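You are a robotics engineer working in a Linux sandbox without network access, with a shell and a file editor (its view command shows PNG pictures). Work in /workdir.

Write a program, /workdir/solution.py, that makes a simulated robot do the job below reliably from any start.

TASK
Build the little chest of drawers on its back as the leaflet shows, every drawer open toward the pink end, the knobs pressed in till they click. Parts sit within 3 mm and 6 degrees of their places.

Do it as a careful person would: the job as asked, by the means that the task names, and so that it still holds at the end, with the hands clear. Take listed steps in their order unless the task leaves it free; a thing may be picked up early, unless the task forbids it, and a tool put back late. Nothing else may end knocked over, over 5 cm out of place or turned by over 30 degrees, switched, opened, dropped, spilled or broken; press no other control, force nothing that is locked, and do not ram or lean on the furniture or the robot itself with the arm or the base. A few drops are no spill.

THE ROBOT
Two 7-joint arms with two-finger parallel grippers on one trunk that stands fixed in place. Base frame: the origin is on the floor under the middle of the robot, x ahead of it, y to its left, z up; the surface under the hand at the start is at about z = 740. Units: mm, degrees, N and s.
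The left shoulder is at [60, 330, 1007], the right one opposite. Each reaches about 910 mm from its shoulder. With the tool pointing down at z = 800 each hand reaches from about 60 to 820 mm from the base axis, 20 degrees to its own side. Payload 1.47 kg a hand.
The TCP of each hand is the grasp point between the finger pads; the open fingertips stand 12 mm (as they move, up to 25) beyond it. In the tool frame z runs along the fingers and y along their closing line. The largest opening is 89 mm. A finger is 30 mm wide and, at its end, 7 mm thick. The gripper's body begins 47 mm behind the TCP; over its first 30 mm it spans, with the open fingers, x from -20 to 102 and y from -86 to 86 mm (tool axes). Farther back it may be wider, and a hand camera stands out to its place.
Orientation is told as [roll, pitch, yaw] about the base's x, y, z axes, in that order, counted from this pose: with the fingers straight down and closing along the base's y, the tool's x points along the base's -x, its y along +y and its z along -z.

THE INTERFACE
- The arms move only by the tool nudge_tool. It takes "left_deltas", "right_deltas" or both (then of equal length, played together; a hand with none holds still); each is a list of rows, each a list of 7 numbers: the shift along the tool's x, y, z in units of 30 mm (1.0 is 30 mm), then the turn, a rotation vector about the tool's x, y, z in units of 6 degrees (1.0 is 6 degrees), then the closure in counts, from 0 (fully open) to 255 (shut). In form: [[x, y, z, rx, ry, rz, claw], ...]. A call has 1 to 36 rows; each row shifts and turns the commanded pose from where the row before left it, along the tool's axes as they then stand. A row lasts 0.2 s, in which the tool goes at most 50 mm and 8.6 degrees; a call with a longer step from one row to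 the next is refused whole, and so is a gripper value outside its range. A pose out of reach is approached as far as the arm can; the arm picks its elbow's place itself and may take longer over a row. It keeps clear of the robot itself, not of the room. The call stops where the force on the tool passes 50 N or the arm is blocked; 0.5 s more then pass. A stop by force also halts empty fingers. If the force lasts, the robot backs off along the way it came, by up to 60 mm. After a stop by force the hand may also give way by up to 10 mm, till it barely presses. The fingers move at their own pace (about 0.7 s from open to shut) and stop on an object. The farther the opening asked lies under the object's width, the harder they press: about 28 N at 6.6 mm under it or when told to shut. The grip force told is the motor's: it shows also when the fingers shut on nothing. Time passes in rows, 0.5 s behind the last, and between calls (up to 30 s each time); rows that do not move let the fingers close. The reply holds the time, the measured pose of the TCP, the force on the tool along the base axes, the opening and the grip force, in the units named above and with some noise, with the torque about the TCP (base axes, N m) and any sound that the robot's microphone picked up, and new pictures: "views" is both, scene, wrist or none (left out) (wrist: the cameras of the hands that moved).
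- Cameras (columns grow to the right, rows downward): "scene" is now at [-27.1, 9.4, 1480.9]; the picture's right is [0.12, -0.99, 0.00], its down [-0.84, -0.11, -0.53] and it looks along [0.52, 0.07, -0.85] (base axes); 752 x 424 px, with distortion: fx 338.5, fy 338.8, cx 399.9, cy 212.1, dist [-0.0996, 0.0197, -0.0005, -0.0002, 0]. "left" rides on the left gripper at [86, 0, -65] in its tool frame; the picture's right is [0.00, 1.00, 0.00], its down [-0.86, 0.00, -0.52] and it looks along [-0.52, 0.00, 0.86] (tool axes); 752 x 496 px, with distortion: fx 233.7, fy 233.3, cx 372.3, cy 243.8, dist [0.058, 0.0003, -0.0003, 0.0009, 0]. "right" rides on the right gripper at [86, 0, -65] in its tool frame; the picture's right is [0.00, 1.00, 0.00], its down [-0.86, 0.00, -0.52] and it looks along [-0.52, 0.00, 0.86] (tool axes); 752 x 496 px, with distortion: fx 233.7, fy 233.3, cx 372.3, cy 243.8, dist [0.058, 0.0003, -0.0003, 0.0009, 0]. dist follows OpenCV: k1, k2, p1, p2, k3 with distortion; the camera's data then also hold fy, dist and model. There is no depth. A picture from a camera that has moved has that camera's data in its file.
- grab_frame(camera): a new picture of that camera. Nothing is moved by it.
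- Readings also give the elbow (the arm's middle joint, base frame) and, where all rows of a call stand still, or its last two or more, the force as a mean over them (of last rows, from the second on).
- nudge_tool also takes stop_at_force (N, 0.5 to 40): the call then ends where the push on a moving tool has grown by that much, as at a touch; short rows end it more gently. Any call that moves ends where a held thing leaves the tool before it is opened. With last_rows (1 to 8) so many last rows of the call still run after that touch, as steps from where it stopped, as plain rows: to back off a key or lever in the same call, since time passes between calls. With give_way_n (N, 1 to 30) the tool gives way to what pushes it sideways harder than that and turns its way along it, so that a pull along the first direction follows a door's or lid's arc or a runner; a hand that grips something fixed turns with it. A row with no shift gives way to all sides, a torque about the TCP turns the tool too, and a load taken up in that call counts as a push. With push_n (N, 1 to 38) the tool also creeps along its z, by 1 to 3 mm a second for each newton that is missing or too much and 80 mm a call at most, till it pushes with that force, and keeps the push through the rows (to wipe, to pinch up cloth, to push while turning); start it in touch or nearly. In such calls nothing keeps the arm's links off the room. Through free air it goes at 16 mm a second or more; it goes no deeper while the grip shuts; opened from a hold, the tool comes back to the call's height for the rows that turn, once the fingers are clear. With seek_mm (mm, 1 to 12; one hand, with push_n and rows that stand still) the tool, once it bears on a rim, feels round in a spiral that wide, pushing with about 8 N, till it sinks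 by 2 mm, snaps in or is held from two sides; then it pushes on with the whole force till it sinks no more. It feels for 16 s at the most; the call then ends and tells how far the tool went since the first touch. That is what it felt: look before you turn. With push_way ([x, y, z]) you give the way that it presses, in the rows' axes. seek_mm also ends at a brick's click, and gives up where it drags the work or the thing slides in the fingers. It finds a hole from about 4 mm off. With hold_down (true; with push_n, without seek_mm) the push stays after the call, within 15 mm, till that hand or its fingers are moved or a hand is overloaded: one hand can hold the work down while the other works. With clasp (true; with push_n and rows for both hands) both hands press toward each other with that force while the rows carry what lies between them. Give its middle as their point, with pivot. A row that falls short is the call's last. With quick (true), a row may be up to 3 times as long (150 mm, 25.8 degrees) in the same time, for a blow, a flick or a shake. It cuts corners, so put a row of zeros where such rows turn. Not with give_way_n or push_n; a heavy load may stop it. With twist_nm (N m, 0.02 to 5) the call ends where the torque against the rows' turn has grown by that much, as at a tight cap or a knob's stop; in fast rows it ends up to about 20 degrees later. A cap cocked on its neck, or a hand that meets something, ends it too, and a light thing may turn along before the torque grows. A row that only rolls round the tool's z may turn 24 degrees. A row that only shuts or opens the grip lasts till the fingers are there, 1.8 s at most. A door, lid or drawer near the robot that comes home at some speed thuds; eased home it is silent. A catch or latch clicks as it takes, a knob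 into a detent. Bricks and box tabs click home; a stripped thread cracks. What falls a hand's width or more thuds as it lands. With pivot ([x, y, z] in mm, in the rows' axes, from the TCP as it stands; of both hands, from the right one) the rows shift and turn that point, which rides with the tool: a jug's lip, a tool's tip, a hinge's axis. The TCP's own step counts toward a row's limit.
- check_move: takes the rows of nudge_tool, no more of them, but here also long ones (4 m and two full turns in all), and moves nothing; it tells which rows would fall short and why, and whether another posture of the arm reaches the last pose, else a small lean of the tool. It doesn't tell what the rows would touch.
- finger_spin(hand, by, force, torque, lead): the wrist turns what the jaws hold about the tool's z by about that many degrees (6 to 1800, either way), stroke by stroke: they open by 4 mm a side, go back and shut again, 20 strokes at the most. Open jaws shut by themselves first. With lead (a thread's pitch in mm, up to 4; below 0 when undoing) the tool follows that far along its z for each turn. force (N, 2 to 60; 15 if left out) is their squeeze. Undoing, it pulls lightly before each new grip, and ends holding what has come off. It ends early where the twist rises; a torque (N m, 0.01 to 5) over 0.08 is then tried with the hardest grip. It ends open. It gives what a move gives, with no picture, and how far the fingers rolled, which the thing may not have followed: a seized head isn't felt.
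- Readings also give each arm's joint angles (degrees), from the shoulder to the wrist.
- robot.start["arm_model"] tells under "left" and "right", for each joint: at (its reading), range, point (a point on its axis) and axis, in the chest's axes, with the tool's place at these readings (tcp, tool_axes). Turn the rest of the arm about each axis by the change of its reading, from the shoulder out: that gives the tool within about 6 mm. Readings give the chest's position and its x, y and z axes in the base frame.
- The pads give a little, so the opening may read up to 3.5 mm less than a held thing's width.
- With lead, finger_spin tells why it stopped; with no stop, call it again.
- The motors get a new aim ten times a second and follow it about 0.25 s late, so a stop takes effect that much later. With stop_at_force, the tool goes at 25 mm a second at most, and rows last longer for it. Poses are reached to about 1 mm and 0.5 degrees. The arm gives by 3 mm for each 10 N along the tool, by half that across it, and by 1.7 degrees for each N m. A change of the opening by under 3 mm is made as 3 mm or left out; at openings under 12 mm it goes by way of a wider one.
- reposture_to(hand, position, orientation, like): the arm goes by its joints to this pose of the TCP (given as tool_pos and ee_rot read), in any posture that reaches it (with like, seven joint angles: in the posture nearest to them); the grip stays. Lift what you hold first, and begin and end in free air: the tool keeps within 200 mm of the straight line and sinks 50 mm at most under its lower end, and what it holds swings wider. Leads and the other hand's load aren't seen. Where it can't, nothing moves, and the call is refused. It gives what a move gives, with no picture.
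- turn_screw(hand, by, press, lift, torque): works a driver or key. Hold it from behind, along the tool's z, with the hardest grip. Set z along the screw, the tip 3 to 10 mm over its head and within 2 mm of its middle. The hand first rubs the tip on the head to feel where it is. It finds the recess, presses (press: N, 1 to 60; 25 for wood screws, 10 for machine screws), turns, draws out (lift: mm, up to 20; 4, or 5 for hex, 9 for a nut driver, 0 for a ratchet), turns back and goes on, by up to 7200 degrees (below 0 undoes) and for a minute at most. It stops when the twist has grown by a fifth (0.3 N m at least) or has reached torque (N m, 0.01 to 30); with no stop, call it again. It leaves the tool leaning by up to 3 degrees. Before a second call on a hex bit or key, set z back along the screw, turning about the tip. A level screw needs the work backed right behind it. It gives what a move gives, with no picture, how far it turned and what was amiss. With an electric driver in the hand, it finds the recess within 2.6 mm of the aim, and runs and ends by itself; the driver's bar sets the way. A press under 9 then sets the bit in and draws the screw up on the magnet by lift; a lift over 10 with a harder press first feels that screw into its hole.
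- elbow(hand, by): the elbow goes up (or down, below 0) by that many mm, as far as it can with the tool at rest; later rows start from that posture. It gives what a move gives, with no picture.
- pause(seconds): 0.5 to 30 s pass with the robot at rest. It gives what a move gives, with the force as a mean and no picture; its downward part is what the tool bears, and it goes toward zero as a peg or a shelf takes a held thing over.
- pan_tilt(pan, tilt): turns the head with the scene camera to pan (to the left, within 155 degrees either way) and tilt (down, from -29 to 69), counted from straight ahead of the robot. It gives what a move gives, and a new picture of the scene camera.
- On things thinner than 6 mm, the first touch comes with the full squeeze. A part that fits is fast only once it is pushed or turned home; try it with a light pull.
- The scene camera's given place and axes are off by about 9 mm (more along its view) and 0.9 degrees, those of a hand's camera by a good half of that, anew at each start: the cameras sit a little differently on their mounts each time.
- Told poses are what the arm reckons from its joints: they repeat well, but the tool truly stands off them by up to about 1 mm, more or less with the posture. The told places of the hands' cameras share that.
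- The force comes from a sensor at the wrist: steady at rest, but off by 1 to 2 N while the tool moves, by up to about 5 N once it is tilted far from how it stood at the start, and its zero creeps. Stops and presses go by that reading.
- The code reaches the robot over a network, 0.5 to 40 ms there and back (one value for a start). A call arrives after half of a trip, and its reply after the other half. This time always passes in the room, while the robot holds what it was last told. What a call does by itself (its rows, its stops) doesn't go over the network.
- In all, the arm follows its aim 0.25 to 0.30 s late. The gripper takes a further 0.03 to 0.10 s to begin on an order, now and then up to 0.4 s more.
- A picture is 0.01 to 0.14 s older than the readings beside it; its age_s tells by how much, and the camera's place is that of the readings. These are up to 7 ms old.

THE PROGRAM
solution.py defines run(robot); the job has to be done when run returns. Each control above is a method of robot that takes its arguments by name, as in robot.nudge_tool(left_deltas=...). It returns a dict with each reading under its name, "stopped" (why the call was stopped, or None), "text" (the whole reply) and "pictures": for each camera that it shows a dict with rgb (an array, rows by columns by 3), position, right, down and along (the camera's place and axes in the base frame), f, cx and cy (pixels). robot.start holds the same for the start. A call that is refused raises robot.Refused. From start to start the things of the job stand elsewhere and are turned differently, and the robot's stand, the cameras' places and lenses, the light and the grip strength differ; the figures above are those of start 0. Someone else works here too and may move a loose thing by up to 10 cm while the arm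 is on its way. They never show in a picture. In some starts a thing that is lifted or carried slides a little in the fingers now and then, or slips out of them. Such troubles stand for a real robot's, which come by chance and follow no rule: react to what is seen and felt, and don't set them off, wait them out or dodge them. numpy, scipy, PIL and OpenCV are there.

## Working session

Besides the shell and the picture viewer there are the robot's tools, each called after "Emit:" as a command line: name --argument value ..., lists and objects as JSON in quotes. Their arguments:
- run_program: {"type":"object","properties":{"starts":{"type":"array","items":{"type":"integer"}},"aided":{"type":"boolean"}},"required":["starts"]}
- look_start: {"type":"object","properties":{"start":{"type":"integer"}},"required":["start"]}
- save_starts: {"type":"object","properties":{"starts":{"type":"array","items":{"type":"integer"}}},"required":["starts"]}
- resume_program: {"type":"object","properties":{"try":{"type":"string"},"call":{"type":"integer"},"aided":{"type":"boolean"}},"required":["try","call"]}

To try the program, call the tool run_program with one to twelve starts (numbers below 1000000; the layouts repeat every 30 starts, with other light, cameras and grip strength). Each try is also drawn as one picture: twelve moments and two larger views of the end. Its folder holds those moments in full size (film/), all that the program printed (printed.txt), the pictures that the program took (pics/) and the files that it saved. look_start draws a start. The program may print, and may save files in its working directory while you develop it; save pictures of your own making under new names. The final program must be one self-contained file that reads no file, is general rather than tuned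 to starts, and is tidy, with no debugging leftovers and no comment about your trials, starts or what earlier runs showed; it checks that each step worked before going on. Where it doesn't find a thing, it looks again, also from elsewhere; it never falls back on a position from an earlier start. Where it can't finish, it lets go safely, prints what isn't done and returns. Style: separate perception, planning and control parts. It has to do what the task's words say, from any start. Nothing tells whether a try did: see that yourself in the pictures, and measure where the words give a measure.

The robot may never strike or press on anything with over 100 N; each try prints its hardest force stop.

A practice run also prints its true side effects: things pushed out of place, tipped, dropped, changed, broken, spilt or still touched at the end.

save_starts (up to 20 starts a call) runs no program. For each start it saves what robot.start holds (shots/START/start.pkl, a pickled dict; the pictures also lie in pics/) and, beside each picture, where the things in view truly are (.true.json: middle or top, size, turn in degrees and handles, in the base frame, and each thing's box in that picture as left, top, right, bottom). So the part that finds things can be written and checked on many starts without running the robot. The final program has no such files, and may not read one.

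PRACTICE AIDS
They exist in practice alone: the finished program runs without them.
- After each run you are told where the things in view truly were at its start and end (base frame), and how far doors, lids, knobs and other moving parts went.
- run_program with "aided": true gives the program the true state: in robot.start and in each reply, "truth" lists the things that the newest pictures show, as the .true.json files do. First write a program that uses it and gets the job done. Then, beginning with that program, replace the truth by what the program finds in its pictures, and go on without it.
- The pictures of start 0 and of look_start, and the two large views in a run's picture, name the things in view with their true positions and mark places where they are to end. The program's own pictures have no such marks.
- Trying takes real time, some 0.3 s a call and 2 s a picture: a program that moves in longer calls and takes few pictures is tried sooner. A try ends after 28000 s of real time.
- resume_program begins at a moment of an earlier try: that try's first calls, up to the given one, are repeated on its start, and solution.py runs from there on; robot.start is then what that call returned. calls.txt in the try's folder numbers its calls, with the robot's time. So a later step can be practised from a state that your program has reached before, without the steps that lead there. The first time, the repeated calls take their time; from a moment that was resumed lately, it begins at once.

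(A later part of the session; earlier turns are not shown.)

```bash
cd /workdir && cat src/00_head.py src/10_geometry.py src/20_models.py src/25_world.py
```

```text
"""Builds the six-drawer chest on its back, as its leaflet shows.

Lengths are in mm and angles in degrees. Poses are 4 x 4 matrices in the robot's base frame.
The file has five parts: geometry, the models of the parts and the robot, perception, planning,
and control, which ends with the job itself.
"""
import functools
import itertools
import math
import re

import cv2
import numpy as np
from scipy import ndimage
from scipy.spatial.transform import Rotation


# ======================================================================================
# Geometry
# ======================================================================================

UP = np.array([0.0, 0.0, 1.0])
QUARTER_TURNS = Rotation.create_group("O").as_matrix().round()     # the 24 ways to turn a cube into itself


def unit(v):
    v = np.asarray(v, float)
    return v / np.maximum(np.linalg.norm(v, axis=-1, keepdims=True), 1e-12)


def wrap(angle, period=360.0):
    return (angle + period / 2) % period - period / 2


def rotation(vector):
    """The matrix of a rotation vector given in degrees."""
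    return cv2.Rodrigues(np.radians(np.asarray(vector, float)))[0]


def rotation_vector(matrix):
    return Rotation.from_matrix(matrix[:3, :3]).as_rotvec(degrees=True)


def pose(position=(0, 0, 0), axes=None):
    result = np.eye(4)
    result[:3, 3] = position
    if axes is not None:
        result[:3, :3] = axes
    return result


def shift(x=0.0, y=0.0, z=0.0):
    return pose((x, y, z))


def turn(x=0.0, y=0.0, z=0.0):
    return pose(axes=rotation((x, y, z)))


def flat_pose(x, y, z, yaw):
    return pose((x, y, z), rotation((0, 0, yaw)))


def twist(values):
    """The pose of three shifts and a rotation vector."""
    return pose(values[:3], rotation(values[3:]))


def twists(rows):
    frames = np.tile(np.eye(4), (len(rows), 1, 1))
    frames[:, :3, 3], frames[:, :3, :3] = rows[:, :3], Rotation.from_rotvec(rows[:, 3:], degrees=True).as_matrix()
    return frames


def inverse(frame):
    return pose(-frame[:3, :3].T @ frame[:3, 3], frame[:3, :3].T)


def rigid(frame):
    """The pose with its axes at right angles again, as rounding errors grow in chains of products."""
    left, _, right = np.linalg.svd(frame[:3, :3])
    return pose(frame[:3, 3], left @ right)


def apply(frame, points):
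    return np.asarray(points, float) @ frame[:3, :3].T + frame[:3, 3]


def apply_each(frames, points):
    """The points under each of many poses, indexed [pose, point]."""
    return points @ frames[:, :3, :3].transpose(0, 2, 1) + frames[:, None, :3, 3]


def raised(frame, height):
    return shift(z=height) @ frame


def yaw_of(frame):
    return math.degrees(math.atan2(frame[1, 0], frame[0, 0]))


def gap(a, b):
    """Distance and angle between two poses."""
    return np.linalg.norm(a[:3, 3] - b[:3, 3]), np.linalg.norm(rotation_vector(a[:3, :3].T @ b[:3, :3]))


class Boxes:
    """A set of boxes, each with a pose and half sizes."""

    def __init__(self, frames=(), halves=()):
        self.frames = np.array(frames, float).reshape(-1, 4, 4)
        self.halves = np.array(halves, float).reshape(-1, 3)

    @staticmethod
    def spanning(*spans):
        """Upright boxes, each given as (x0, x1, y0, y1, z0, z1)."""
        limits = np.array(spans, float).reshape(-1, 3, 2)
        return Boxes([pose(c) for c in limits.mean(2)], np.abs(limits[:, :, 1] - limits[:, :, 0]) / 2)

    def __add__(self, other):
        return Boxes(np.concatenate([self.frames, other.frames]), np.concatenate([self.halves, other.halves]))

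    def moved(self, frame):
        return Boxes(frame @ self.frames, self.halves)

    def grown(self, margin):
        return Boxes(self.frames, np.maximum(self.halves + margin, 0.01))

    def corners(self):
        signs = np.array(list(itertools.product((-1, 1), repeat=3)))
        return np.array([apply(frame, signs * half) for frame, half in zip(self.frames, self.halves)])

    def _local(self, points):
        return (points[None] - self.frames[:, None, :3, 3]) @ self.frames[:, :3, :3]

    def distance(self, points):
        """The distance of each point from the nearest box; below zero inside one."""
        if not len(self.frames):
            return np.full(len(points), np.inf)
        excess = np.abs(self._local(points)) - self.halves[:, None]
        return (np.linalg.norm(np.maximum(excess, 0), axis=2) + np.minimum(excess.max(2), 0)).min(0)

    def reach(self, eye, points):
        """After what share of the way from the eye to each point the line meets a box; infinite if it meets none."""
        if not len(self.frames):
            return np.full(len(points), np.inf)
        start = self._local(eye[None])
        way = self._local(points) - start
        way[np.abs(way) < 1e-9] = 1e-9
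        a, b = (-self.halves[:, None] - start) / way, (self.halves[:, None] - start) / way
        enter, leave = np.minimum(a, b).max(2), np.maximum(a, b).min(2)
        return np.where((enter < leave) & (enter > 0), enter, np.inf).min(0)

    def surface(self, spacing):
        """Points on the faces of the boxes."""
        points = []
        for frame, half in zip(self.frames, self.halves):
            ticks = [np.linspace(-h, h, int(math.ceil(2 * h / spacing)) + 1) for h in half]
            grid = np.stack(np.meshgrid(*ticks, indexing="ij"), -1).reshape(-1, 3)
            points.append(apply(frame, grid[(np.abs(grid) > half - 1e-6).any(1)]))
        return np.concatenate(points)

# ======================================================================================
# Models: the parts of the kit, the gripper and the arm
# ======================================================================================

TABLE = 740.0            # height of the work surface
DEPTH = 60.0             # height of the sleeve, the dividers and the drawers
FLOOR = 3.0              # thickness of the back's floor
RACK_FLOOR = 6.0         # the dividers stand this far over the table in their rack
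COLUMN, ROW = 29.5, 43.0  # the cells' middles lie at +-COLUMN, and at 0 and +-ROW
ROWS = {"pink": -ROW, "white": 0.0, "teal": ROW}    # drawers open toward -y, the pink end

# A knob as (height, radius) pairs, from the head's top to the peg's tip; the head's middle is at 0.
KNOB_PROFILE = np.array([(4.5, 6.0), (3.5, 7.0), (-4.5, 7.0), (-6.3, 3.2), (-9.5, 3.2), (-9.5, 5.3), (-11.5, 5.3),
                         (-11.5, 2.1), (-16.7, 2.1), (-17.5, 1.4)])
KNOB_RADIUS, KNOB_TOP, KNOB_COLLAR, KNOB_TIP = 7.0, 4.5, 11.5, 17.5

KIT = [("back", None, 1), ("sleeve", None, 1), ("drawer", "pink", 2), ("drawer", "teal", 2), ("drawer", "white", 2),
       ("long divider", None, 1), ("cross divider", None, 2), ("knob", None, 6)]
# The kinds of part in the leaflet's order, and how high over its seat each is when it first meets the chest
ENTRY = {"sleeve": 13.0, "long divider": DEPTH, "cross divider": DEPTH, "drawer": DEPTH, "knob": KNOB_TIP - KNOB_COLLAR}


def loop(a, b, z):
    corners = [(a, b, z), (-a, b, z), (-a, -b, z), (a, -b, z)]
    return list(zip(corners, corners[1:] + corners[:1]))


def posts(a, b, z0, z1):
    return [((i * a, j * b, z0), (i * a, j * b, z1)) for i in (1, -1) for j in (1, -1)]


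def wire_box(a, b, z0, z1):
    return loop(a, b, z0) + loop(a, b, z1) + posts(a, b, z0, z1)


def walls(a, b, inner_a, inner_b, z0, z1):
    return Boxes.spanning((inner_a, a, -b, b, z0, z1), (-a, -inner_a, -b, b, z0, z1),
                          (-a, a, inner_b, b, z0, z1), (-a, a, -b, -inner_b, z0, z1))


class Shape:
    """A part's solid as boxes, its straight edges as points with directions, and convex pieces for its silhouette.

    `skin` holds points on its surface, and `core` points within its pieces."""

    def __init__(self, boxes, lines, spacing=3.0, coarseness=12.0, pieces=None):
        self.boxes = boxes
        self.skin = boxes.surface(coarseness)
        self.hull = Boxes.spanning(np.c_[self.skin.min(0), self.skin.max(0)].ravel())
        self.middle, self.half = self.hull.frames[0, :3, 3], self.hull.halves[0]
        self.pieces = self.hull.corners() if pieces is None else pieces
        shares = 0.5 + 0.45 * np.cos(np.outer(np.arange(1, 41), (0.8192, 0.671, 0.5497)) % 1 * math.pi)
        self.core = np.array([low + share * (high - low) for share, low, high in zip(
            shares, itertools.cycle(self.pieces.min(1)), itertools.cycle(self.pieces.max(1)))])
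        self.points, self.tangents = np.zeros((0, 3)), np.zeros((0, 3))
        for start, end in np.array(lines, float).reshape(-1, 2, 3):
            length, way = np.linalg.norm(end - start), unit(end - start)
            count = max(1, int((length - 3) / spacing))
            steps = 1.5 + (np.arange(count) + 0.5) / count * (length - 3)
            self.points = np.vstack([self.points, start + steps[:, None] * way])
            self.tangents = np.vstack([self.tangents, np.tile(way, (count, 1))])


def back_shape():
    boxes = walls(65.9, 71.5, 63.1, 68.7, 0, 16) + Boxes.spanning((-65.9, 65.9, -71.5, 71.5, 0, FLOOR))
    return Shape(boxes, wire_box(65.9, 71.5, 0, 16) + loop(63.1, 68.7, 16) + loop(63.1, 68.7, FLOOR))


def sleeve_shape():
    """A blue wall, lined with panels; the gaps between the panels are the grooves."""
    boxes, lines = walls(62.45, 68, 59.45, 65, 0, DEPTH), wire_box(62.45, 68, 0, DEPTH)
    for side in (1, -1):
        panels = [(side * 59.45, side * 57.6, a, b) for a, b in ((-65, -23.6), (-19.4, 19.4), (23.6, 65))]
        panels += [(a, b, side * 65, side * 63.15) for a, b in ((-57.6, -2.1), (2.1, 57.6))]
        for x0, x1, y0, y1 in panels:
            boxes += Boxes.spanning((x0, x1, y0, y1, 0, DEPTH))
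            lengthwise = abs(y1 - y0) > abs(x1 - x0)
            outer, inner = (((x0, y0), (x0, y1)), ((x1, y0), (x1, y1))) if lengthwise else \
                (((x0, y0), (x1, y0)), ((x0, y1), (x1, y1)))
            lines += [[(*p, z) for p in ends] for ends, z in ((outer, DEPTH), (inner, DEPTH), (inner, 0))]
            lines += [((*p, 0), (*p, DEPTH)) for p in inner if min(abs(p[0]), abs(p[1])) < 30]
    return Shape(boxes, lines, pieces=walls(62.45, 68, 57.6, 63.15, 0, DEPTH).corners())


def divider_shape(length, slots, slot_span):
    """A board along x with slots at the given places, each over the given heights."""
    half, (z0, z1) = length / 2, slot_span
    cuts = [-half] + [s + d for s in slots for d in (-2.1, 2.1)] + [half]
    open_z, shut_z = (DEPTH, 0) if z1 == DEPTH else (0, DEPTH)
    boxes = Boxes.spanning((-half, half, -1.5, 1.5, shut_z, z0 + z1 - open_z))
    lines = posts(half, 1.5, 0, DEPTH) + [((-half, y, shut_z), (half, y, shut_z)) for y in (-1.5, 1.5)]
    lines += [((x, -1.5, z), (x, 1.5, z)) for x in (-half, half) for z in (0, DEPTH)] * 4
    for a, b in zip(cuts[::2], cuts[1::2]):
        boxes += Boxes.spanning((a, b, -1.5, 1.5, z0, z1))
        lines += [((a, y, open_z), (b, y, open_z)) for y in (-1.5, 1.5)]
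    lines += [((x, y, z0 + 3), (x, y, z1 - 3)) for x in cuts[1:-1] for y in (-1.5, 1.5)]
    return Shape(boxes, lines)


def drawer_shape():
    """A box that stands on its rear end, with its knob hole on top and its open side toward -y."""
    a, b, wall, front, bevel = 27.0, 19.0, 2.4, 4.0, 0.2
    boxes = Boxes.spanning((-a, a, -b, b, DEPTH - front, DEPTH), (-a, a, -b, b, 0, wall), (-a, a, b - wall, b, 0, DEPTH),
                           (-a, wall - a, -b, b, 0, DEPTH), (a - wall, a, -b, b, 0, DEPTH))
    mouth = [(a - wall, -b, wall), (a - wall, -b, DEPTH - front), (wall - a, -b, DEPTH - front), (wall - a, -b, wall)]
    lines = wire_box(a - bevel, b - bevel, bevel, DEPTH - bevel) + list(zip(mouth, mouth[1:] + mouth[:1]))
    return Shape(boxes.grown(-bevel), lines, 2.0)


def knob_shape():
    angles = np.radians(np.arange(0, 360, 18))
    rings = [np.c_[r * np.cos(angles), r * np.sin(angles), np.full(len(angles), z)] for z, r in KNOB_PROFILE]
    boxes = Boxes.spanning((-7, 7, -7, 7, -4.5, 4.5), (-5, 5, -5, 5, -11.5, -4.5), (-2, 2, -2, 2, -17.5, -11.5))
    return Shape(boxes, [], coarseness=7.0, pieces=np.array([np.vstack(pair) for pair in zip(rings, rings[1:])]))


SHAPES = {
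    "back": back_shape(),
    "sleeve": sleeve_shape(),
    "long divider": divider_shape(129, (-ROW / 2, ROW / 2), (DEPTH / 2, DEPTH)),
    "cross divider": divider_shape(118, (0,), (0, DEPTH / 2)),
    "drawer": drawer_shape(),
    "knob": knob_shape(),
}

DIVIDERS = ("long divider", "cross divider")

WIDEST = 89.0


def fingertip(opening):
    """How far the fingertips stand beyond the TCP."""
    return float(np.interp(opening, (0, 14, 19, 33, 47, 68, 89), (24.2, 25, 25, 24.5, 23, 18.9, 12)))


def finger_boxes(opening):
    """The pads, their brackets and their links, in the tool's axes."""
    tip, inner = fingertip(opening), opening / 2
    spans = [(-15, 15, inner, inner + 7, tip - 45, tip), (-8.5, 8.5, inner + 7, inner + 13, tip - 45, tip - 7),
             (-15, 15, inner, inner + 18, tip - 62, tip - 42), (-9, 9, inner + 8, 56 + 0.34 * opening, -95, tip - 62)]
    return Boxes.spanning(*[(x0, x1, s * y0, s * y1, z0, z1) for x0, x1, y0, y1, z0, z1 in spans for s in (1, -1)])


PALM = Boxes.spanning((-23, 23, -50, 50, -80, -47), (-38, 38, -52, 52, -180, -80), (-57, -30, -17, 17, -135, -73))
CAMERA_BODY = Boxes.spanning((70, 104, -18, 18, -106, -60), (35, 75, -6, 6, -125, -85))


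@functools.lru_cache(maxsize=None)
def hand_shape(opening):
    """The whole hand at an opening in whole mm."""
    return Shape(finger_boxes(opening) + PALM + CAMERA_BODY, [], coarseness=16.0)


# Balls that cover the arm: (joint that carries it, x, y and z from the shoulder with all joints at zero, radius)
ARM_BALLS = np.array([(2, 0, 0, 130, 66), (3, 10, 0, 220, 62), (3, 52, 25, 293, 62), (4, 52, -25, 293, 62),
                      (4, 10, 0, 365, 55), (5, -25, 0, 440, 48), (5, -25, 0, 510, 52), (5, -25, 20, 575, 52),
                      (5, -25, 30, 635, 48), (6, -25, -20, 635, 50), (6, -101, 0, 635, 52), (6, -101, 0, 690, 44)], float)


# The robot's own stand: the arms' columns and the head's mast
STAND = Boxes.spanning((-10, 130, 260, 400, TABLE, 1080), (-10, 130, -400, -260, TABLE, 1080),
                       (-130, 30, -80, 80, TABLE, 1550))


class Arm:
    """Kinematics of a seven-joint arm with a spherical shoulder and an offset wrist."""

    def __init__(self, model, chest):
        self.limits = np.array(model["range"], float)
        link, points, axes = np.eye(4), [], []
        for at, point, axis in zip(model["at"], np.array(model["point"]), unit(model["axis"])):
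            points.append(apply(link, point))
            axes.append(link[:3, :3] @ axis)
            link = link @ pose(point) @ turn(*(-at * axis)) @ pose(-point)
        self.shoulder = apply(chest, points[0])
        self.signs = np.sign([axis[2 - k % 2] for k, axis in enumerate(axes)])
        self.points = (np.array(points) - points[0]) * (1, 0, 1)
        self.tool = pose((apply(link, model["tcp"]) - points[0]) * (1, 0, 1), np.diag([-1.0, -1.0, 1.0]))

    @staticmethod
    def _turns(axis, angles):
        return Rotation.from_euler(axis, np.reshape(angles, (-1, 1)), degrees=True).as_matrix()

    def links(self, joints):
        """For rows of joint angles: how each of the seven links is moved, indexed [link, row]."""
        angles = np.atleast_2d(joints) * self.signs
        link, result = np.tile(pose(self.shoulder), (len(angles), 1, 1)), []
        for k, point in enumerate(self.points):
            step = np.tile(np.eye(4), (len(angles), 1, 1))
            step[:, :3, :3] = self._turns("zy"[k % 2], angles[:, k])
            step[:, :3, 3] = point - step[:, :3, :3] @ point
            link = link @ step
            result.append(link)
        return np.array(result)

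    def body(self, joints):
        """For rows of joint angles: the tool's poses and the middles of the arm's balls."""
        links = self.links(joints)
        carriers = links[ARM_BALLS[:, 0].astype(int) - 1]
        balls = np.einsum("bnij,bj->nbi", carriers[:, :, :3, :3], ARM_BALLS[:, 1:4])
        return links[6] @ self.tool, balls + carriers[:, :, :3, 3].transpose(1, 0, 2)

    def postures(self, tool, margin=8.0):
        """All joint angles that reach the pose, taken along the last joint's range."""
        last = np.arange(-170.0, 170.1, 1.0)
        hand = tool[:3, :3] @ self.tool[:3, :3].T @ self._turns("z", -last)
        elbow, forearm = self.points[3], self.points[5] - self.points[3]
        wrist = tool[:3, 3] - self.shoulder - hand @ (self.tool[:3, 3] - self.points[5])
        cosine = ((wrist ** 2).sum(1) - elbow @ elbow - forearm @ forearm) / (
            2 * np.linalg.norm(elbow) * np.linalg.norm(forearm))
        bend = np.degrees(np.arccos(np.clip(cosine, -1, 1)) + math.atan2(elbow[0], elbow[2])
                          - math.atan2(forearm[0], forearm[2]))
        bent = self._turns("y", bend)
        line, shaft = unit(elbow + bent @ forearm), bent[:, :, 2]
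        lean = (line * shaft).sum(1, keepdims=True)
        aside = unit(shaft - lean * line)
        aim, hinge = unit(wrist), hand[:, :, 1]
        share = (aim * hinge).sum(1, keepdims=True)
        across = unit(hinge - share * aim)
        swing = -lean * share / np.sqrt(np.maximum((1 - lean ** 2) * (1 - share ** 2), 1e-12))
        usable = (np.abs(cosine) < 0.96) & (np.abs(swing[:, 0]) < 1)
        found = []
        for side, flip in itertools.product((1, -1), (1, -1)):
            out = swing * across + side * np.sqrt(np.maximum(1 - swing ** 2, 0)) * np.cross(aim, across)
            upper = np.stack([aim, out, np.cross(aim, out)], 2) @ np.stack([line, aside, np.cross(line, aside)], 1)
            rest = (upper @ bent).transpose(0, 2, 1) @ hand
            angles = np.degrees([np.arctan2(flip * upper[:, 1, 2], flip * upper[:, 0, 2]),
                                 flip * np.arccos(np.clip(upper[:, 2, 2], -1, 1)),
                                 np.arctan2(flip * upper[:, 2, 1], -flip * upper[:, 2, 0]), np.radians(bend),
                                 np.arctan2(-rest[:, 0, 1], rest[:, 1, 1]),
                                 np.arctan2(-rest[:, 2, 0], rest[:, 2, 2]), np.radians(last)]).T
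            found.append(angles[usable] * self.signs)
        found = np.concatenate(found)
        return found[((found > self.limits[:, 0] + margin) & (found < self.limits[:, 1] - margin)).all(1)]


class Thing:
    """A part of the kit. `place` is its pose in the back's axes once it is built in; `lost` if its pose is stale.

    `troubles` counts the steps with it that failed, and `missed` lists the grips that failed to take it."""

    def __init__(self, kind, frame, colour=None, lost=False):
        self.kind, self.pose, self.colour, self.place = kind, frame, colour, None
        self.shape, self.lost, self.troubles, self.missed = SHAPES[kind], lost, 0, []

    def __str__(self):
        return f"{self.colour} {self.kind}" if self.kind == "drawer" else self.kind

    @property
    def middle(self):
        return apply(self.pose, self.shape.middle)

    @property
    def skin(self):
        return apply(self.pose, self.shape.skin)


class World:
    """What is known of the room: the parts, the wall and leaflets, and the low clutter on the table."""

    def __init__(self):
        self.things = [Thing(kind, np.eye(4), colour, lost=True) for kind, colour, count in KIT for _ in range(count)]
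        self.find("back")[0].place = np.eye(4)
        self.extent, self.fixtures, self.clutter = None, Boxes(), None

    def on_table(self, points, margin=0.0):
        x0, x1, y0, y1 = np.array(self.extent) + margin * np.array([1, -1, 1, -1])
        return (points[..., 0] > x0) & (points[..., 0] < x1) & (points[..., 1] > y0) & (points[..., 1] < y1)

    def find(self, kind):
        return [t for t in self.things if t.kind == kind]

    def loose(self, *kinds):
        return [t for t in self.things if t.kind in kinds and t.place is None]

    @property
    def chest(self):
        """The back and all that is built into it."""
        return [t for t in self.things if t.place is not None]

    @property
    def base(self):
        """The part from which the chest's places are reckoned: the sleeve once it is in, until then the back."""
        return next(t for t in self.find("sleeve") + self.find("back") if t.place is not None)

    def seat(self, place):
        """The pose of a place of the chest."""
        return self.base.pose @ inverse(self.base.place) @ place

    def places_for(self, thing):
        """The free places of the chest that a part may take, in the back's axes."""
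        if thing.kind == "drawer":
            places = [shift(x, ROWS[thing.colour], FLOOR) for x in (-COLUMN, COLUMN)]
        elif thing.kind == "knob":
            places = [shift(x, y, FLOOR + DEPTH + KNOB_COLLAR) @ turn(z=yaw)
                      for x in (-COLUMN, COLUMN) for y in ROWS.values() for yaw in range(0, 360, 15)]
        elif thing.kind == "cross divider":
            places = [flat_pose(0, y, FLOOR, yaw) for y in (-ROW / 2, ROW / 2) for yaw in (0, 180)]
        else:
            places = [flat_pose(0, 0, FLOOR, yaw) for yaw in ((0, 180) if thing.kind == "sleeve" else (90, -90))]
        taken = [t.place for t in self.chest if t.kind == thing.kind]
        return [place for place in places if all(np.linalg.norm((place - other)[:2, 3]) > 10 for other in taken)]

    def place_reached(self, thing):
        """The free place that a loose part has sunk more than half way into; None if there is none."""
        for place in self.places_for(thing):
            offset = inverse(self.seat(place)) @ thing.pose
            if np.linalg.norm(offset[:2, 3]) < 3 and offset[2, 3] < 0.55 * ENTRY[thing.kind] and np.linalg.norm(
                    rotation_vector(offset)) < 8:
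                return place
        return None

    def solids(self, skip=(), coarse=False, near=None, above=-math.inf):
        """The boxes of the things, or their hulls if `coarse`; only of those near a point and above a height."""
        boxes = Boxes()
        for thing in self.things:
            if thing not in skip and not thing.lost and (near is None or np.linalg.norm(thing.middle - near) < 260):
                hull = thing.shape.hull.moved(thing.pose)
                if thing.middle[2] + np.abs(thing.pose[2, :3]) @ thing.shape.half > above:
                    boxes += hull if coarse else thing.shape.boxes.moved(thing.pose)
        return boxes

    def distance(self, points, solids, clutter=True):
        """How far each point is from the given solids, the fixtures and the clutter."""
        flat = points.reshape(-1, 3)
        result = (solids + self.fixtures).distance(flat)
        if clutter and self.clutter is not None:
            result = np.minimum(result, self.clutter.distance(flat))
        return result.reshape(points.shape[:-1])
```

```bash
cd /workdir && cat src/30_pictures.py src/35_room.py
```

```text
# ======================================================================================
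# Perception: pictures, and fitting the edges of a model to them
# ======================================================================================


def sample(image, pixels):
    """The image's values at fractional pixels."""
    flat = np.ascontiguousarray(pixels, np.float32).reshape(-1, 2)
    padded = np.zeros((-(-len(flat) // 1024) * 1024 or 1024, 2), np.float32)
    padded[:len(flat)] = flat
    values = cv2.remap(image, padded.reshape(-1, 1024, 2), None, cv2.INTER_LINEAR, borderMode=cv2.BORDER_REPLICATE)
    return values.reshape(len(padded), -1)[:len(flat)].reshape(pixels.shape[:-1] + image.shape[2:])


# Each paint is a line of hues (log red/green, log blue/green, counted from the table's), with a tolerance
# and the least brightness (log, counted from the table's).
PAINTS = {
    "table": ((0.0, 0.0), (0.0, 0.01), 0.06, -1.6),
    "pink": ((0.5, 0.2), (0.8, 0.27), 0.09, -2.0),
    "white": ((0.17, 0.11), (0.26, 0.11), 0.05, -0.8),
    "teal": ((-0.3, 0.13), (-1.2, 0.22), 0.1, -2.2),
    "blue": ((0.05, 0.35), (-0.2, 0.9), 0.12, -2.2),
    "board": ((0.23, 0.0), (0.32, -0.07), 0.055, -1.4),
    "gold": ((0.34, -0.26), (0.52, -0.8), 0.08, -1.4),
    "brass": ((0.22, -0.45), (0.6, -1.5), 0.19, -2.2),
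}


class Camera:
    """What has been learnt about a camera: how it truly sits on its mount, and the table's colour in its pictures."""

    def __init__(self):
        self.correction = np.eye(4)
        self.table_colour = np.log([100.0, 120.0, 101.0])

    def balance(self, logs):
        """Takes the table's colour from a picture that shows enough of it."""
        logs = logs[::4, ::4].reshape(-1, 3)
        hues = logs[:, ::2] - logs[:, 1:2]
        green = (np.abs(hues.sum(1) + 0.36) < 0.15) & (np.abs(hues[:, 0] - hues[:, 1]) < 0.45) & (logs[:, 1] > 3.7)
        if green.mean() > 0.08:
            hue = np.median(hues[green], 0)
            green &= np.linalg.norm(hues - hue, axis=1) < 0.07
            self.table_colour = np.median(logs[green, 1]) + np.insert(np.median(hues[green], 0), 1, 0)


class Picture:
    """A picture with its camera's pose; `tool` and `screens` are the hand and what it hides."""

    def __init__(self, data, camera, tool=None, screens=None):
        self.rgb = np.asarray(data["rgb"])
        self.camera, self.tool, self.screens = camera, tool, screens or Boxes()
        self.told = rigid(pose(data["position"], np.array([data["right"], data["down"], data["along"]]).T))
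        self.focal = np.array([data["f"], data.get("fy", data["f"])], float)
        self.centre = np.array([data["cx"], data["cy"]], float)
        self.dist = np.array(data.get("dist", np.zeros(5)), float)
        self.smooth = cv2.GaussianBlur(self.rgb.astype(np.float32), (0, 0), 0.6)
        logs = np.log(self.smooth + 2)
        camera.balance(logs)
        logs -= camera.table_colour.astype(np.float32)
        self.hues, self.brightness = logs[..., ::2] - logs[..., 1:2], logs.max(2)
        self._tensors, self._robot = {}, None

    @property
    def frame(self):
        return self.told @ self.camera.correction

    @property
    def eye(self):
        return self.frame[:3, 3]

    def project(self, points, frame=None):
        frame = self.frame if frame is None else frame
        local = (np.asarray(points, float) - frame[:3, 3]) @ frame[:3, :3]
        depth = np.maximum(local[..., 2], 1e-3)
        x, y = np.clip(local[..., 0] / depth, -2.5, 2.5), np.clip(local[..., 1] / depth, -2.5, 2.5)
        k1, k2, p1, p2, k3 = self.dist
        r2 = x * x + y * y
        radial = 1 + r2 * (k1 + r2 * (k2 + r2 * k3))
        bent = np.stack([x * radial + 2 * p1 * x * y + p2 * (r2 + 2 * x * x),
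                         y * radial + p1 * (r2 + 2 * y * y) + 2 * p2 * x * y], -1)
        return bent * self.focal + self.centre

    def rays(self, pixels):
        matrix = np.array([[self.focal[0], 0, self.centre[0]], [0, self.focal[1], self.centre[1]], [0, 0, 1]])
        criteria = (cv2.TERM_CRITERIA_COUNT, 25, 0)
        flat = cv2.undistortPointsIter(np.asarray(pixels, float).reshape(-1, 1, 2), matrix, self.dist, None, None,
                                       criteria).reshape(-1, 2)
        return unit(np.c_[flat, np.ones(len(flat))] @ self.frame[:3, :3].T)

    def on_level(self, pixels, height):
        """Where the rays through these pixels meet a level plane."""
        rays = self.rays(pixels)
        return self.eye + rays * ((height - self.eye[2]) / np.minimum(rays[:, 2], -1e-3))[:, None]

    def inside(self, pixels, margin=4):
        height, width = self.rgb.shape[:2]
        return ((pixels > margin) & (pixels < np.array([width, height]) - 1 - margin)).all(-1)

    def shows(self, points, screens=None):
        """Whether each point is in the picture and hidden neither by the hand nor by the screens."""
        ahead = (points - self.eye) @ self.frame[:3, 2] > 10
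        seen = ahead & self.inside(self.project(points))
        for boxes in (self.screens, screens):
            if boxes is not None and seen.any():
                seen[seen] = boxes.reach(self.eye, points[seen]) >= 1
        return seen

    def cover(self, boxes):
        """A mask of the pixels that these boxes fill."""
        mask = np.zeros(self.rgb.shape[:2], np.uint8)
        lattice = np.array(list(itertools.product(np.linspace(-1, 1, 6), repeat=3)))
        for frame, half in zip(boxes.frames, boxes.halves):
            points = apply(frame, lattice * half)
            local = apply(inverse(self.frame), points)
            points = points[local[:, 2] > 0.3 * np.abs(local[:, :2]).max(1) + 2]
            if len(points):
                cv2.fillConvexPoly(mask, cv2.convexHull(np.round(self.project(points)).astype(np.int32)), 1)
        return mask

    def open_pixels(self, boxes):
        """A mask of the pixels that neither the robot nor these boxes fill."""
        if self._robot is None or self._robot[0] is not self.camera.correction:
            self._robot = self.camera.correction, cv2.dilate(self.cover(self.screens), np.ones((7, 7)))
        mask = (1 - (self._robot[1] | self.cover(boxes))).astype(np.float32)
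        mask[[0, 1, -2, -1]] = mask[:, [0, 1, -2, -1]] = 0
        return mask

    def witness(self, points, paints, open_pixels):
        """For each point: how surely the picture has one of the paints there, and whether it is in open view."""
        pixels = self.project(points)
        seen = sample(open_pixels, pixels) * ((points - self.eye) @ self.frame[:3, 2] > 10)
        return self.painted(pixels, paints) * seen, seen

    def painted(self, pixels, paints):
        """How surely each pixel shows one of the paints, from 0 to 1."""
        hues, brightness = sample(self.hues, pixels), sample(self.brightness, pixels)
        result = np.zeros(brightness.shape)
        for paint in paints:
            start, end, tolerance, darkest = PAINTS[paint]
            way, offset = np.subtract(end, start), hues - start
            distance = np.linalg.norm(offset - np.clip(offset @ way / (way @ way), 0, 1)[..., None] * way, axis=-1)
            result = np.maximum(result, np.clip(np.minimum(3 - 2 * distance / tolerance,
                                                           (brightness - darkest) * 4), 0, 1))
        return result

    def edge_strength(self, pixels, normals, blur=0.0):
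        """How plainly an edge across each normal shows at the pixels, or within about `blur` of them; from 0 to 1."""
        if blur not in self._tensors:
            gx, gy = (cv2.Sobel(self.smooth, cv2.CV_32F, dx, 1 - dx, scale=1 / 8) for dx in (1, 0))
            tensor = np.dstack([(gx * gx).sum(2), (gx * gy).sum(2), (gy * gy).sum(2)])
            self._tensors[blur] = cv2.GaussianBlur(tensor, (0, 0), blur) * math.hypot(1, blur) if blur else tensor
        xx, xy, yy = np.moveaxis(sample(self._tensors[blur], pixels), -1, 0)
        nx, ny = normals[..., 0], normals[..., 1]
        across = np.maximum(xx * nx * nx + 2 * xy * nx * ny + yy * ny * ny, 0)
        strength = np.maximum(np.sqrt(across) - np.sqrt(np.maximum(xx + yy - across, 0)), 0)
        return strength / (strength + 8)


class Outline:
    """The edge points of a shape that one picture shows, and where they were found in it."""

    def __init__(self, picture, shape, frame, screens=None):
        self.picture = picture
        points, tangents = shape.points, shape.tangents
        blocks = shape.boxes.grown(-0.2).moved(frame)
        seen = picture.shows(apply(frame, points), blocks + screens if screens else blocks)
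        points, tangents = points[seen], tangents[seen]
        along = picture.project(apply(frame, points + tangents)) - picture.project(apply(frame, points))
        scale = picture.focal[0] / np.linalg.norm(apply(frame, points) - picture.eye, axis=1)
        clear = np.linalg.norm(along, axis=1) > 0.25 * scale
        self.points, self.along = points[clear], unit(along[clear])
        self.normals = self.along[:, ::-1] * (1, -1)
        self.found = self.weights = np.zeros(len(self.points))

    def strength(self, frames):
        """The summed edge strength for each of many poses."""
        return self.picture.edge_strength(self.picture.project(apply_each(frames, self.points)), self.normals).sum(1)

    def match(self, frame, reach):
        """Looks for the edges within `reach` pixels across the model's edges."""
        if not len(self.points):
            return self
        pixels = self.picture.project(apply(frame, self.points))
        steps = np.arange(-reach - 1, reach + 1.01, 0.5)
        grid = (pixels[:, None, None] + steps[:, None, None] * self.normals[:, None, None]
                + np.array([-1.5, -0.5, 0.5, 1.5])[:, None] * self.along[:, None, None])
        profile = sample(self.picture.smooth, grid).mean(2)
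        slope = np.linalg.norm(profile[:, 2:] - profile[:, :-2], axis=2)
        middle = slope[:, 1:-1]
        peaks = (middle >= slope[:, :-2]) & (middle >= slope[:, 2:])
        merit = peaks * np.sqrt(middle) * np.exp(-0.5 * (steps[2:-2] / (0.7 * reach)) ** 2)
        rows, best = np.arange(len(pixels)), merit.argmax(1)
        before, top, after = (slope[rows, best + k] for k in range(3))
        offset = steps[best + 2] + 0.25 * np.clip((after - before) / np.maximum(2 * top - before - after, 1e-6), -1, 1)
        self.found = (pixels * self.normals).sum(1) + offset
        self.weights = peaks[rows, best] * np.clip((top - 2.5) / 8, 0, 1)
        return self

    def errors(self, frame, camera_frame=None):
        """How many pixels each model edge lies off the edge found."""
        return (self.picture.project(apply(frame, self.points), camera_frame) * self.normals).sum(1) - self.found


def minimise(errors, weights, spread, start=None, rounds=4, tolerance=0.5):
    """Robust least squares on pixel errors; `spread` is how far each unknown may be from zero."""
    spread = np.asarray(spread, float)
    values = np.zeros(len(spread)) if start is None else np.array(start, float)
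    free = np.flatnonzero(spread > 0)
    base = errors(values)
    slopes = np.stack([(errors(values + 0.01 * np.eye(len(values))[k]) - base) / 0.01 for k in free], 1)
    step = np.zeros(len(free))
    for _ in range(rounds):
        trust = weights / (1 + ((base + slopes @ step) / tolerance) ** 2)
        normal = slopes.T @ (slopes * trust[:, None]) + np.diag(spread[free] ** -2.0)
        step = -np.linalg.solve(normal, slopes.T @ (trust * base) + values[free] / spread[free] ** 2)
    values[free] += step
    return values


def search_pose(pictures, shape, frame, pivot, ranges, screens=None):
    """The pose with the plainest edges among offsets in the pivot's axes; ranges: {axis: (half span, step)}."""
    outlines = [Outline(p, shape, frame, screens) for p in pictures]
    ticks = [np.arange(-ranges[k][0], ranges[k][0] + 1e-6, ranges[k][1]) if k in ranges else [0.0] for k in range(6)]
    frames = pivot @ twists(np.array(list(itertools.product(*ticks)))) @ inverse(pivot) @ frame
    batches = np.array_split(frames, len(frames) // 500 + 1)
    merit = sum(np.concatenate([o.strength(b) for b in batches]) for o in outlines if len(o.points))
    return frames[np.argmax(merit)] if np.ndim(merit) else frame


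def fit_pose(pictures, shape, frame, pivot, spread, screens=None, prior=None):
    """Refines a pose on the edges, by offsets in the pivot's axes. Gives it with the share of the edges that agree."""
    local = inverse(pivot) @ (frame if prior is None else prior)
    offset = inverse(pivot) @ frame @ inverse(local)
    values = np.r_[offset[:3, 3], rotation_vector(offset)]
    for reach in (2.5, 1.5, 1.5):
        outlines = [Outline(p, shape, frame, screens).match(frame, reach) for p in pictures]
        if sum(len(o.points) for o in outlines) < 12:
            return frame, 0.0
        weights = np.concatenate([o.weights for o in outlines])

        def errors(v, outlines=outlines):
            return np.concatenate([o.errors(pivot @ twist(v) @ local) for o in outlines])

        values = minimise(errors, weights, spread, values)
        frame = pivot @ twist(values) @ local
    return frame, float(np.mean((np.abs(errors(values)) < 0.8) & (weights > 0.15)))

# ======================================================================================
# Perception: the room
# ======================================================================================

LEAFLET_LEAN, LEAFLET_LENGTH = 24.0, 300.0
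CLUTTER_HEIGHT = 42.0


class Grid:
    """Square cells over the table, indexed [x, y]."""

    def __init__(self, cell, x=(160.0, 1000.0), y=(-640.0, 680.0)):
        self.cell, self.origin = cell, np.array([x[0], y[0]])
        self.xs, self.ys = np.arange(x[0], x[1] + cell / 2, cell), np.arange(y[0], y[1] + cell / 2, cell)

    @staticmethod
    def around(centre, reach, cell):
        reach = math.ceil(reach / cell) * cell
        return Grid(cell, (centre[0] - reach, centre[0] + reach), (centre[1] - reach, centre[1] + reach))

    def at(self, height):
        return np.stack([*np.meshgrid(self.xs, self.ys, indexing="ij"), np.full((len(self.xs), len(self.ys)), height)], -1)


def tally(pictures, points, paints, boxes):
    """For each point: in how many pictures it has one of the paints, and how many have it in open view."""
    results = [p.witness(points, paints, p.open_pixels(boxes)) for p in pictures]
    return np.sum(results, 0)


def measure_room(pictures):
    """The table's extent (x0, x1, y0, y1), and boxes for the walls and the leaflets that stand on it."""
    grid = Grid(4.0)
    points = grid.at(TABLE)
    bare = ndimage.binary_opening(tally(pictures, points, ["table"], Boxes())[0] > 0.9, np.ones((3, 3)))
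    xs, ys = grid.xs[bare.sum(1) > 25], grid.ys[bare.sum(0) > 25]
    if not len(xs) or not len(ys):
        return None, Boxes()
    extent = xs[0], xs[-1], ys[0], ys[-1]
    fixtures = Boxes.spanning((-600, 1500, ys[-1], ys[-1] + 300, 0, 2500), (xs[-1], xs[-1] + 300, -1500, 1500, 0, 2500))
    paper = (tally(pictures, points, ["white"], Boxes())[0] > 0.9) & ~bare
    paper = ndimage.binary_fill_holes(ndimage.binary_closing(paper, np.ones((3, 3)))) & ~bare
    paper &= (points[..., 0] > xs[0] + 100) & (points[..., 0] < xs[-1] - 20) & (points[..., 1] < ys[-1] - 20)
    labels, count = ndimage.label(ndimage.binary_opening(paper, np.ones((15, 30))))
    for label in range(1, count + 1):
        cells = points[labels == label]
        foot = cells[:, 0].min()
        sides = cells[cells[:, 0] < foot + 40, 1]
        card = Boxes.spanning((0, 400, sides.min() - 5, sides.max() + 5, -100, LEAFLET_LENGTH))
        fixtures += card.moved(shift(foot - 5, 0, TABLE) @ turn(y=LEAFLET_LEAN))
    return extent, fixtures


class Clutter:
    """Whatever else stands on the table, as a field of distances. Space is free where bare table shows through it."""

    def __init__(self, pictures, world):
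        self.grid, self.views = Grid(2.0), []
        self.add(pictures, world)

    def add(self, pictures, world):
        """Takes in more pictures; they have to show the things where the world now has them."""
        known = world.solids().grown(2.5)
        self.views += [(p, p.open_pixels(known)) for p in pictures]
        points = self.grid.at(TABLE)

        def counts(places):
            return np.sum([p.witness(places, ["table"], mask) for p, mask in self.views], 0)

        bare, seen = counts(points)
        filled = (bare < 0.6) & (seen > 0.9) & world.on_table(points) & (world.fixtures.distance(
            points.reshape(-1, 3)).reshape(bare.shape) > 0)
        filled = ndimage.binary_opening(filled, np.ones((3, 3)))
        levels = np.arange(0, CLUTTER_HEIGHT + 30, self.grid.cell)
        solid = np.zeros(filled.shape + levels.shape, bool)
        for k, level in enumerate(levels[levels <= CLUTTER_HEIGHT]):
            if filled.any():
                filled[filled] = counts(points[filled] + level * UP)[0] < 0.6
            solid[:, :, k] = filled
        solid[0, 0, 0] = True
        self.field = ndimage.distance_transform_edt(~solid, self.grid.cell).astype(np.float32) - self.grid.cell / 2

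    def distance(self, points):
        cells = (points - (*self.grid.origin, TABLE)) / self.grid.cell
        inside = np.clip(cells, 0, np.array(self.field.shape) - 1)
        return (ndimage.map_coordinates(self.field, inside.T, order=1)
                + np.maximum(cells[:, 2] - inside[:, 2], 0) * self.grid.cell * 0.8)
```

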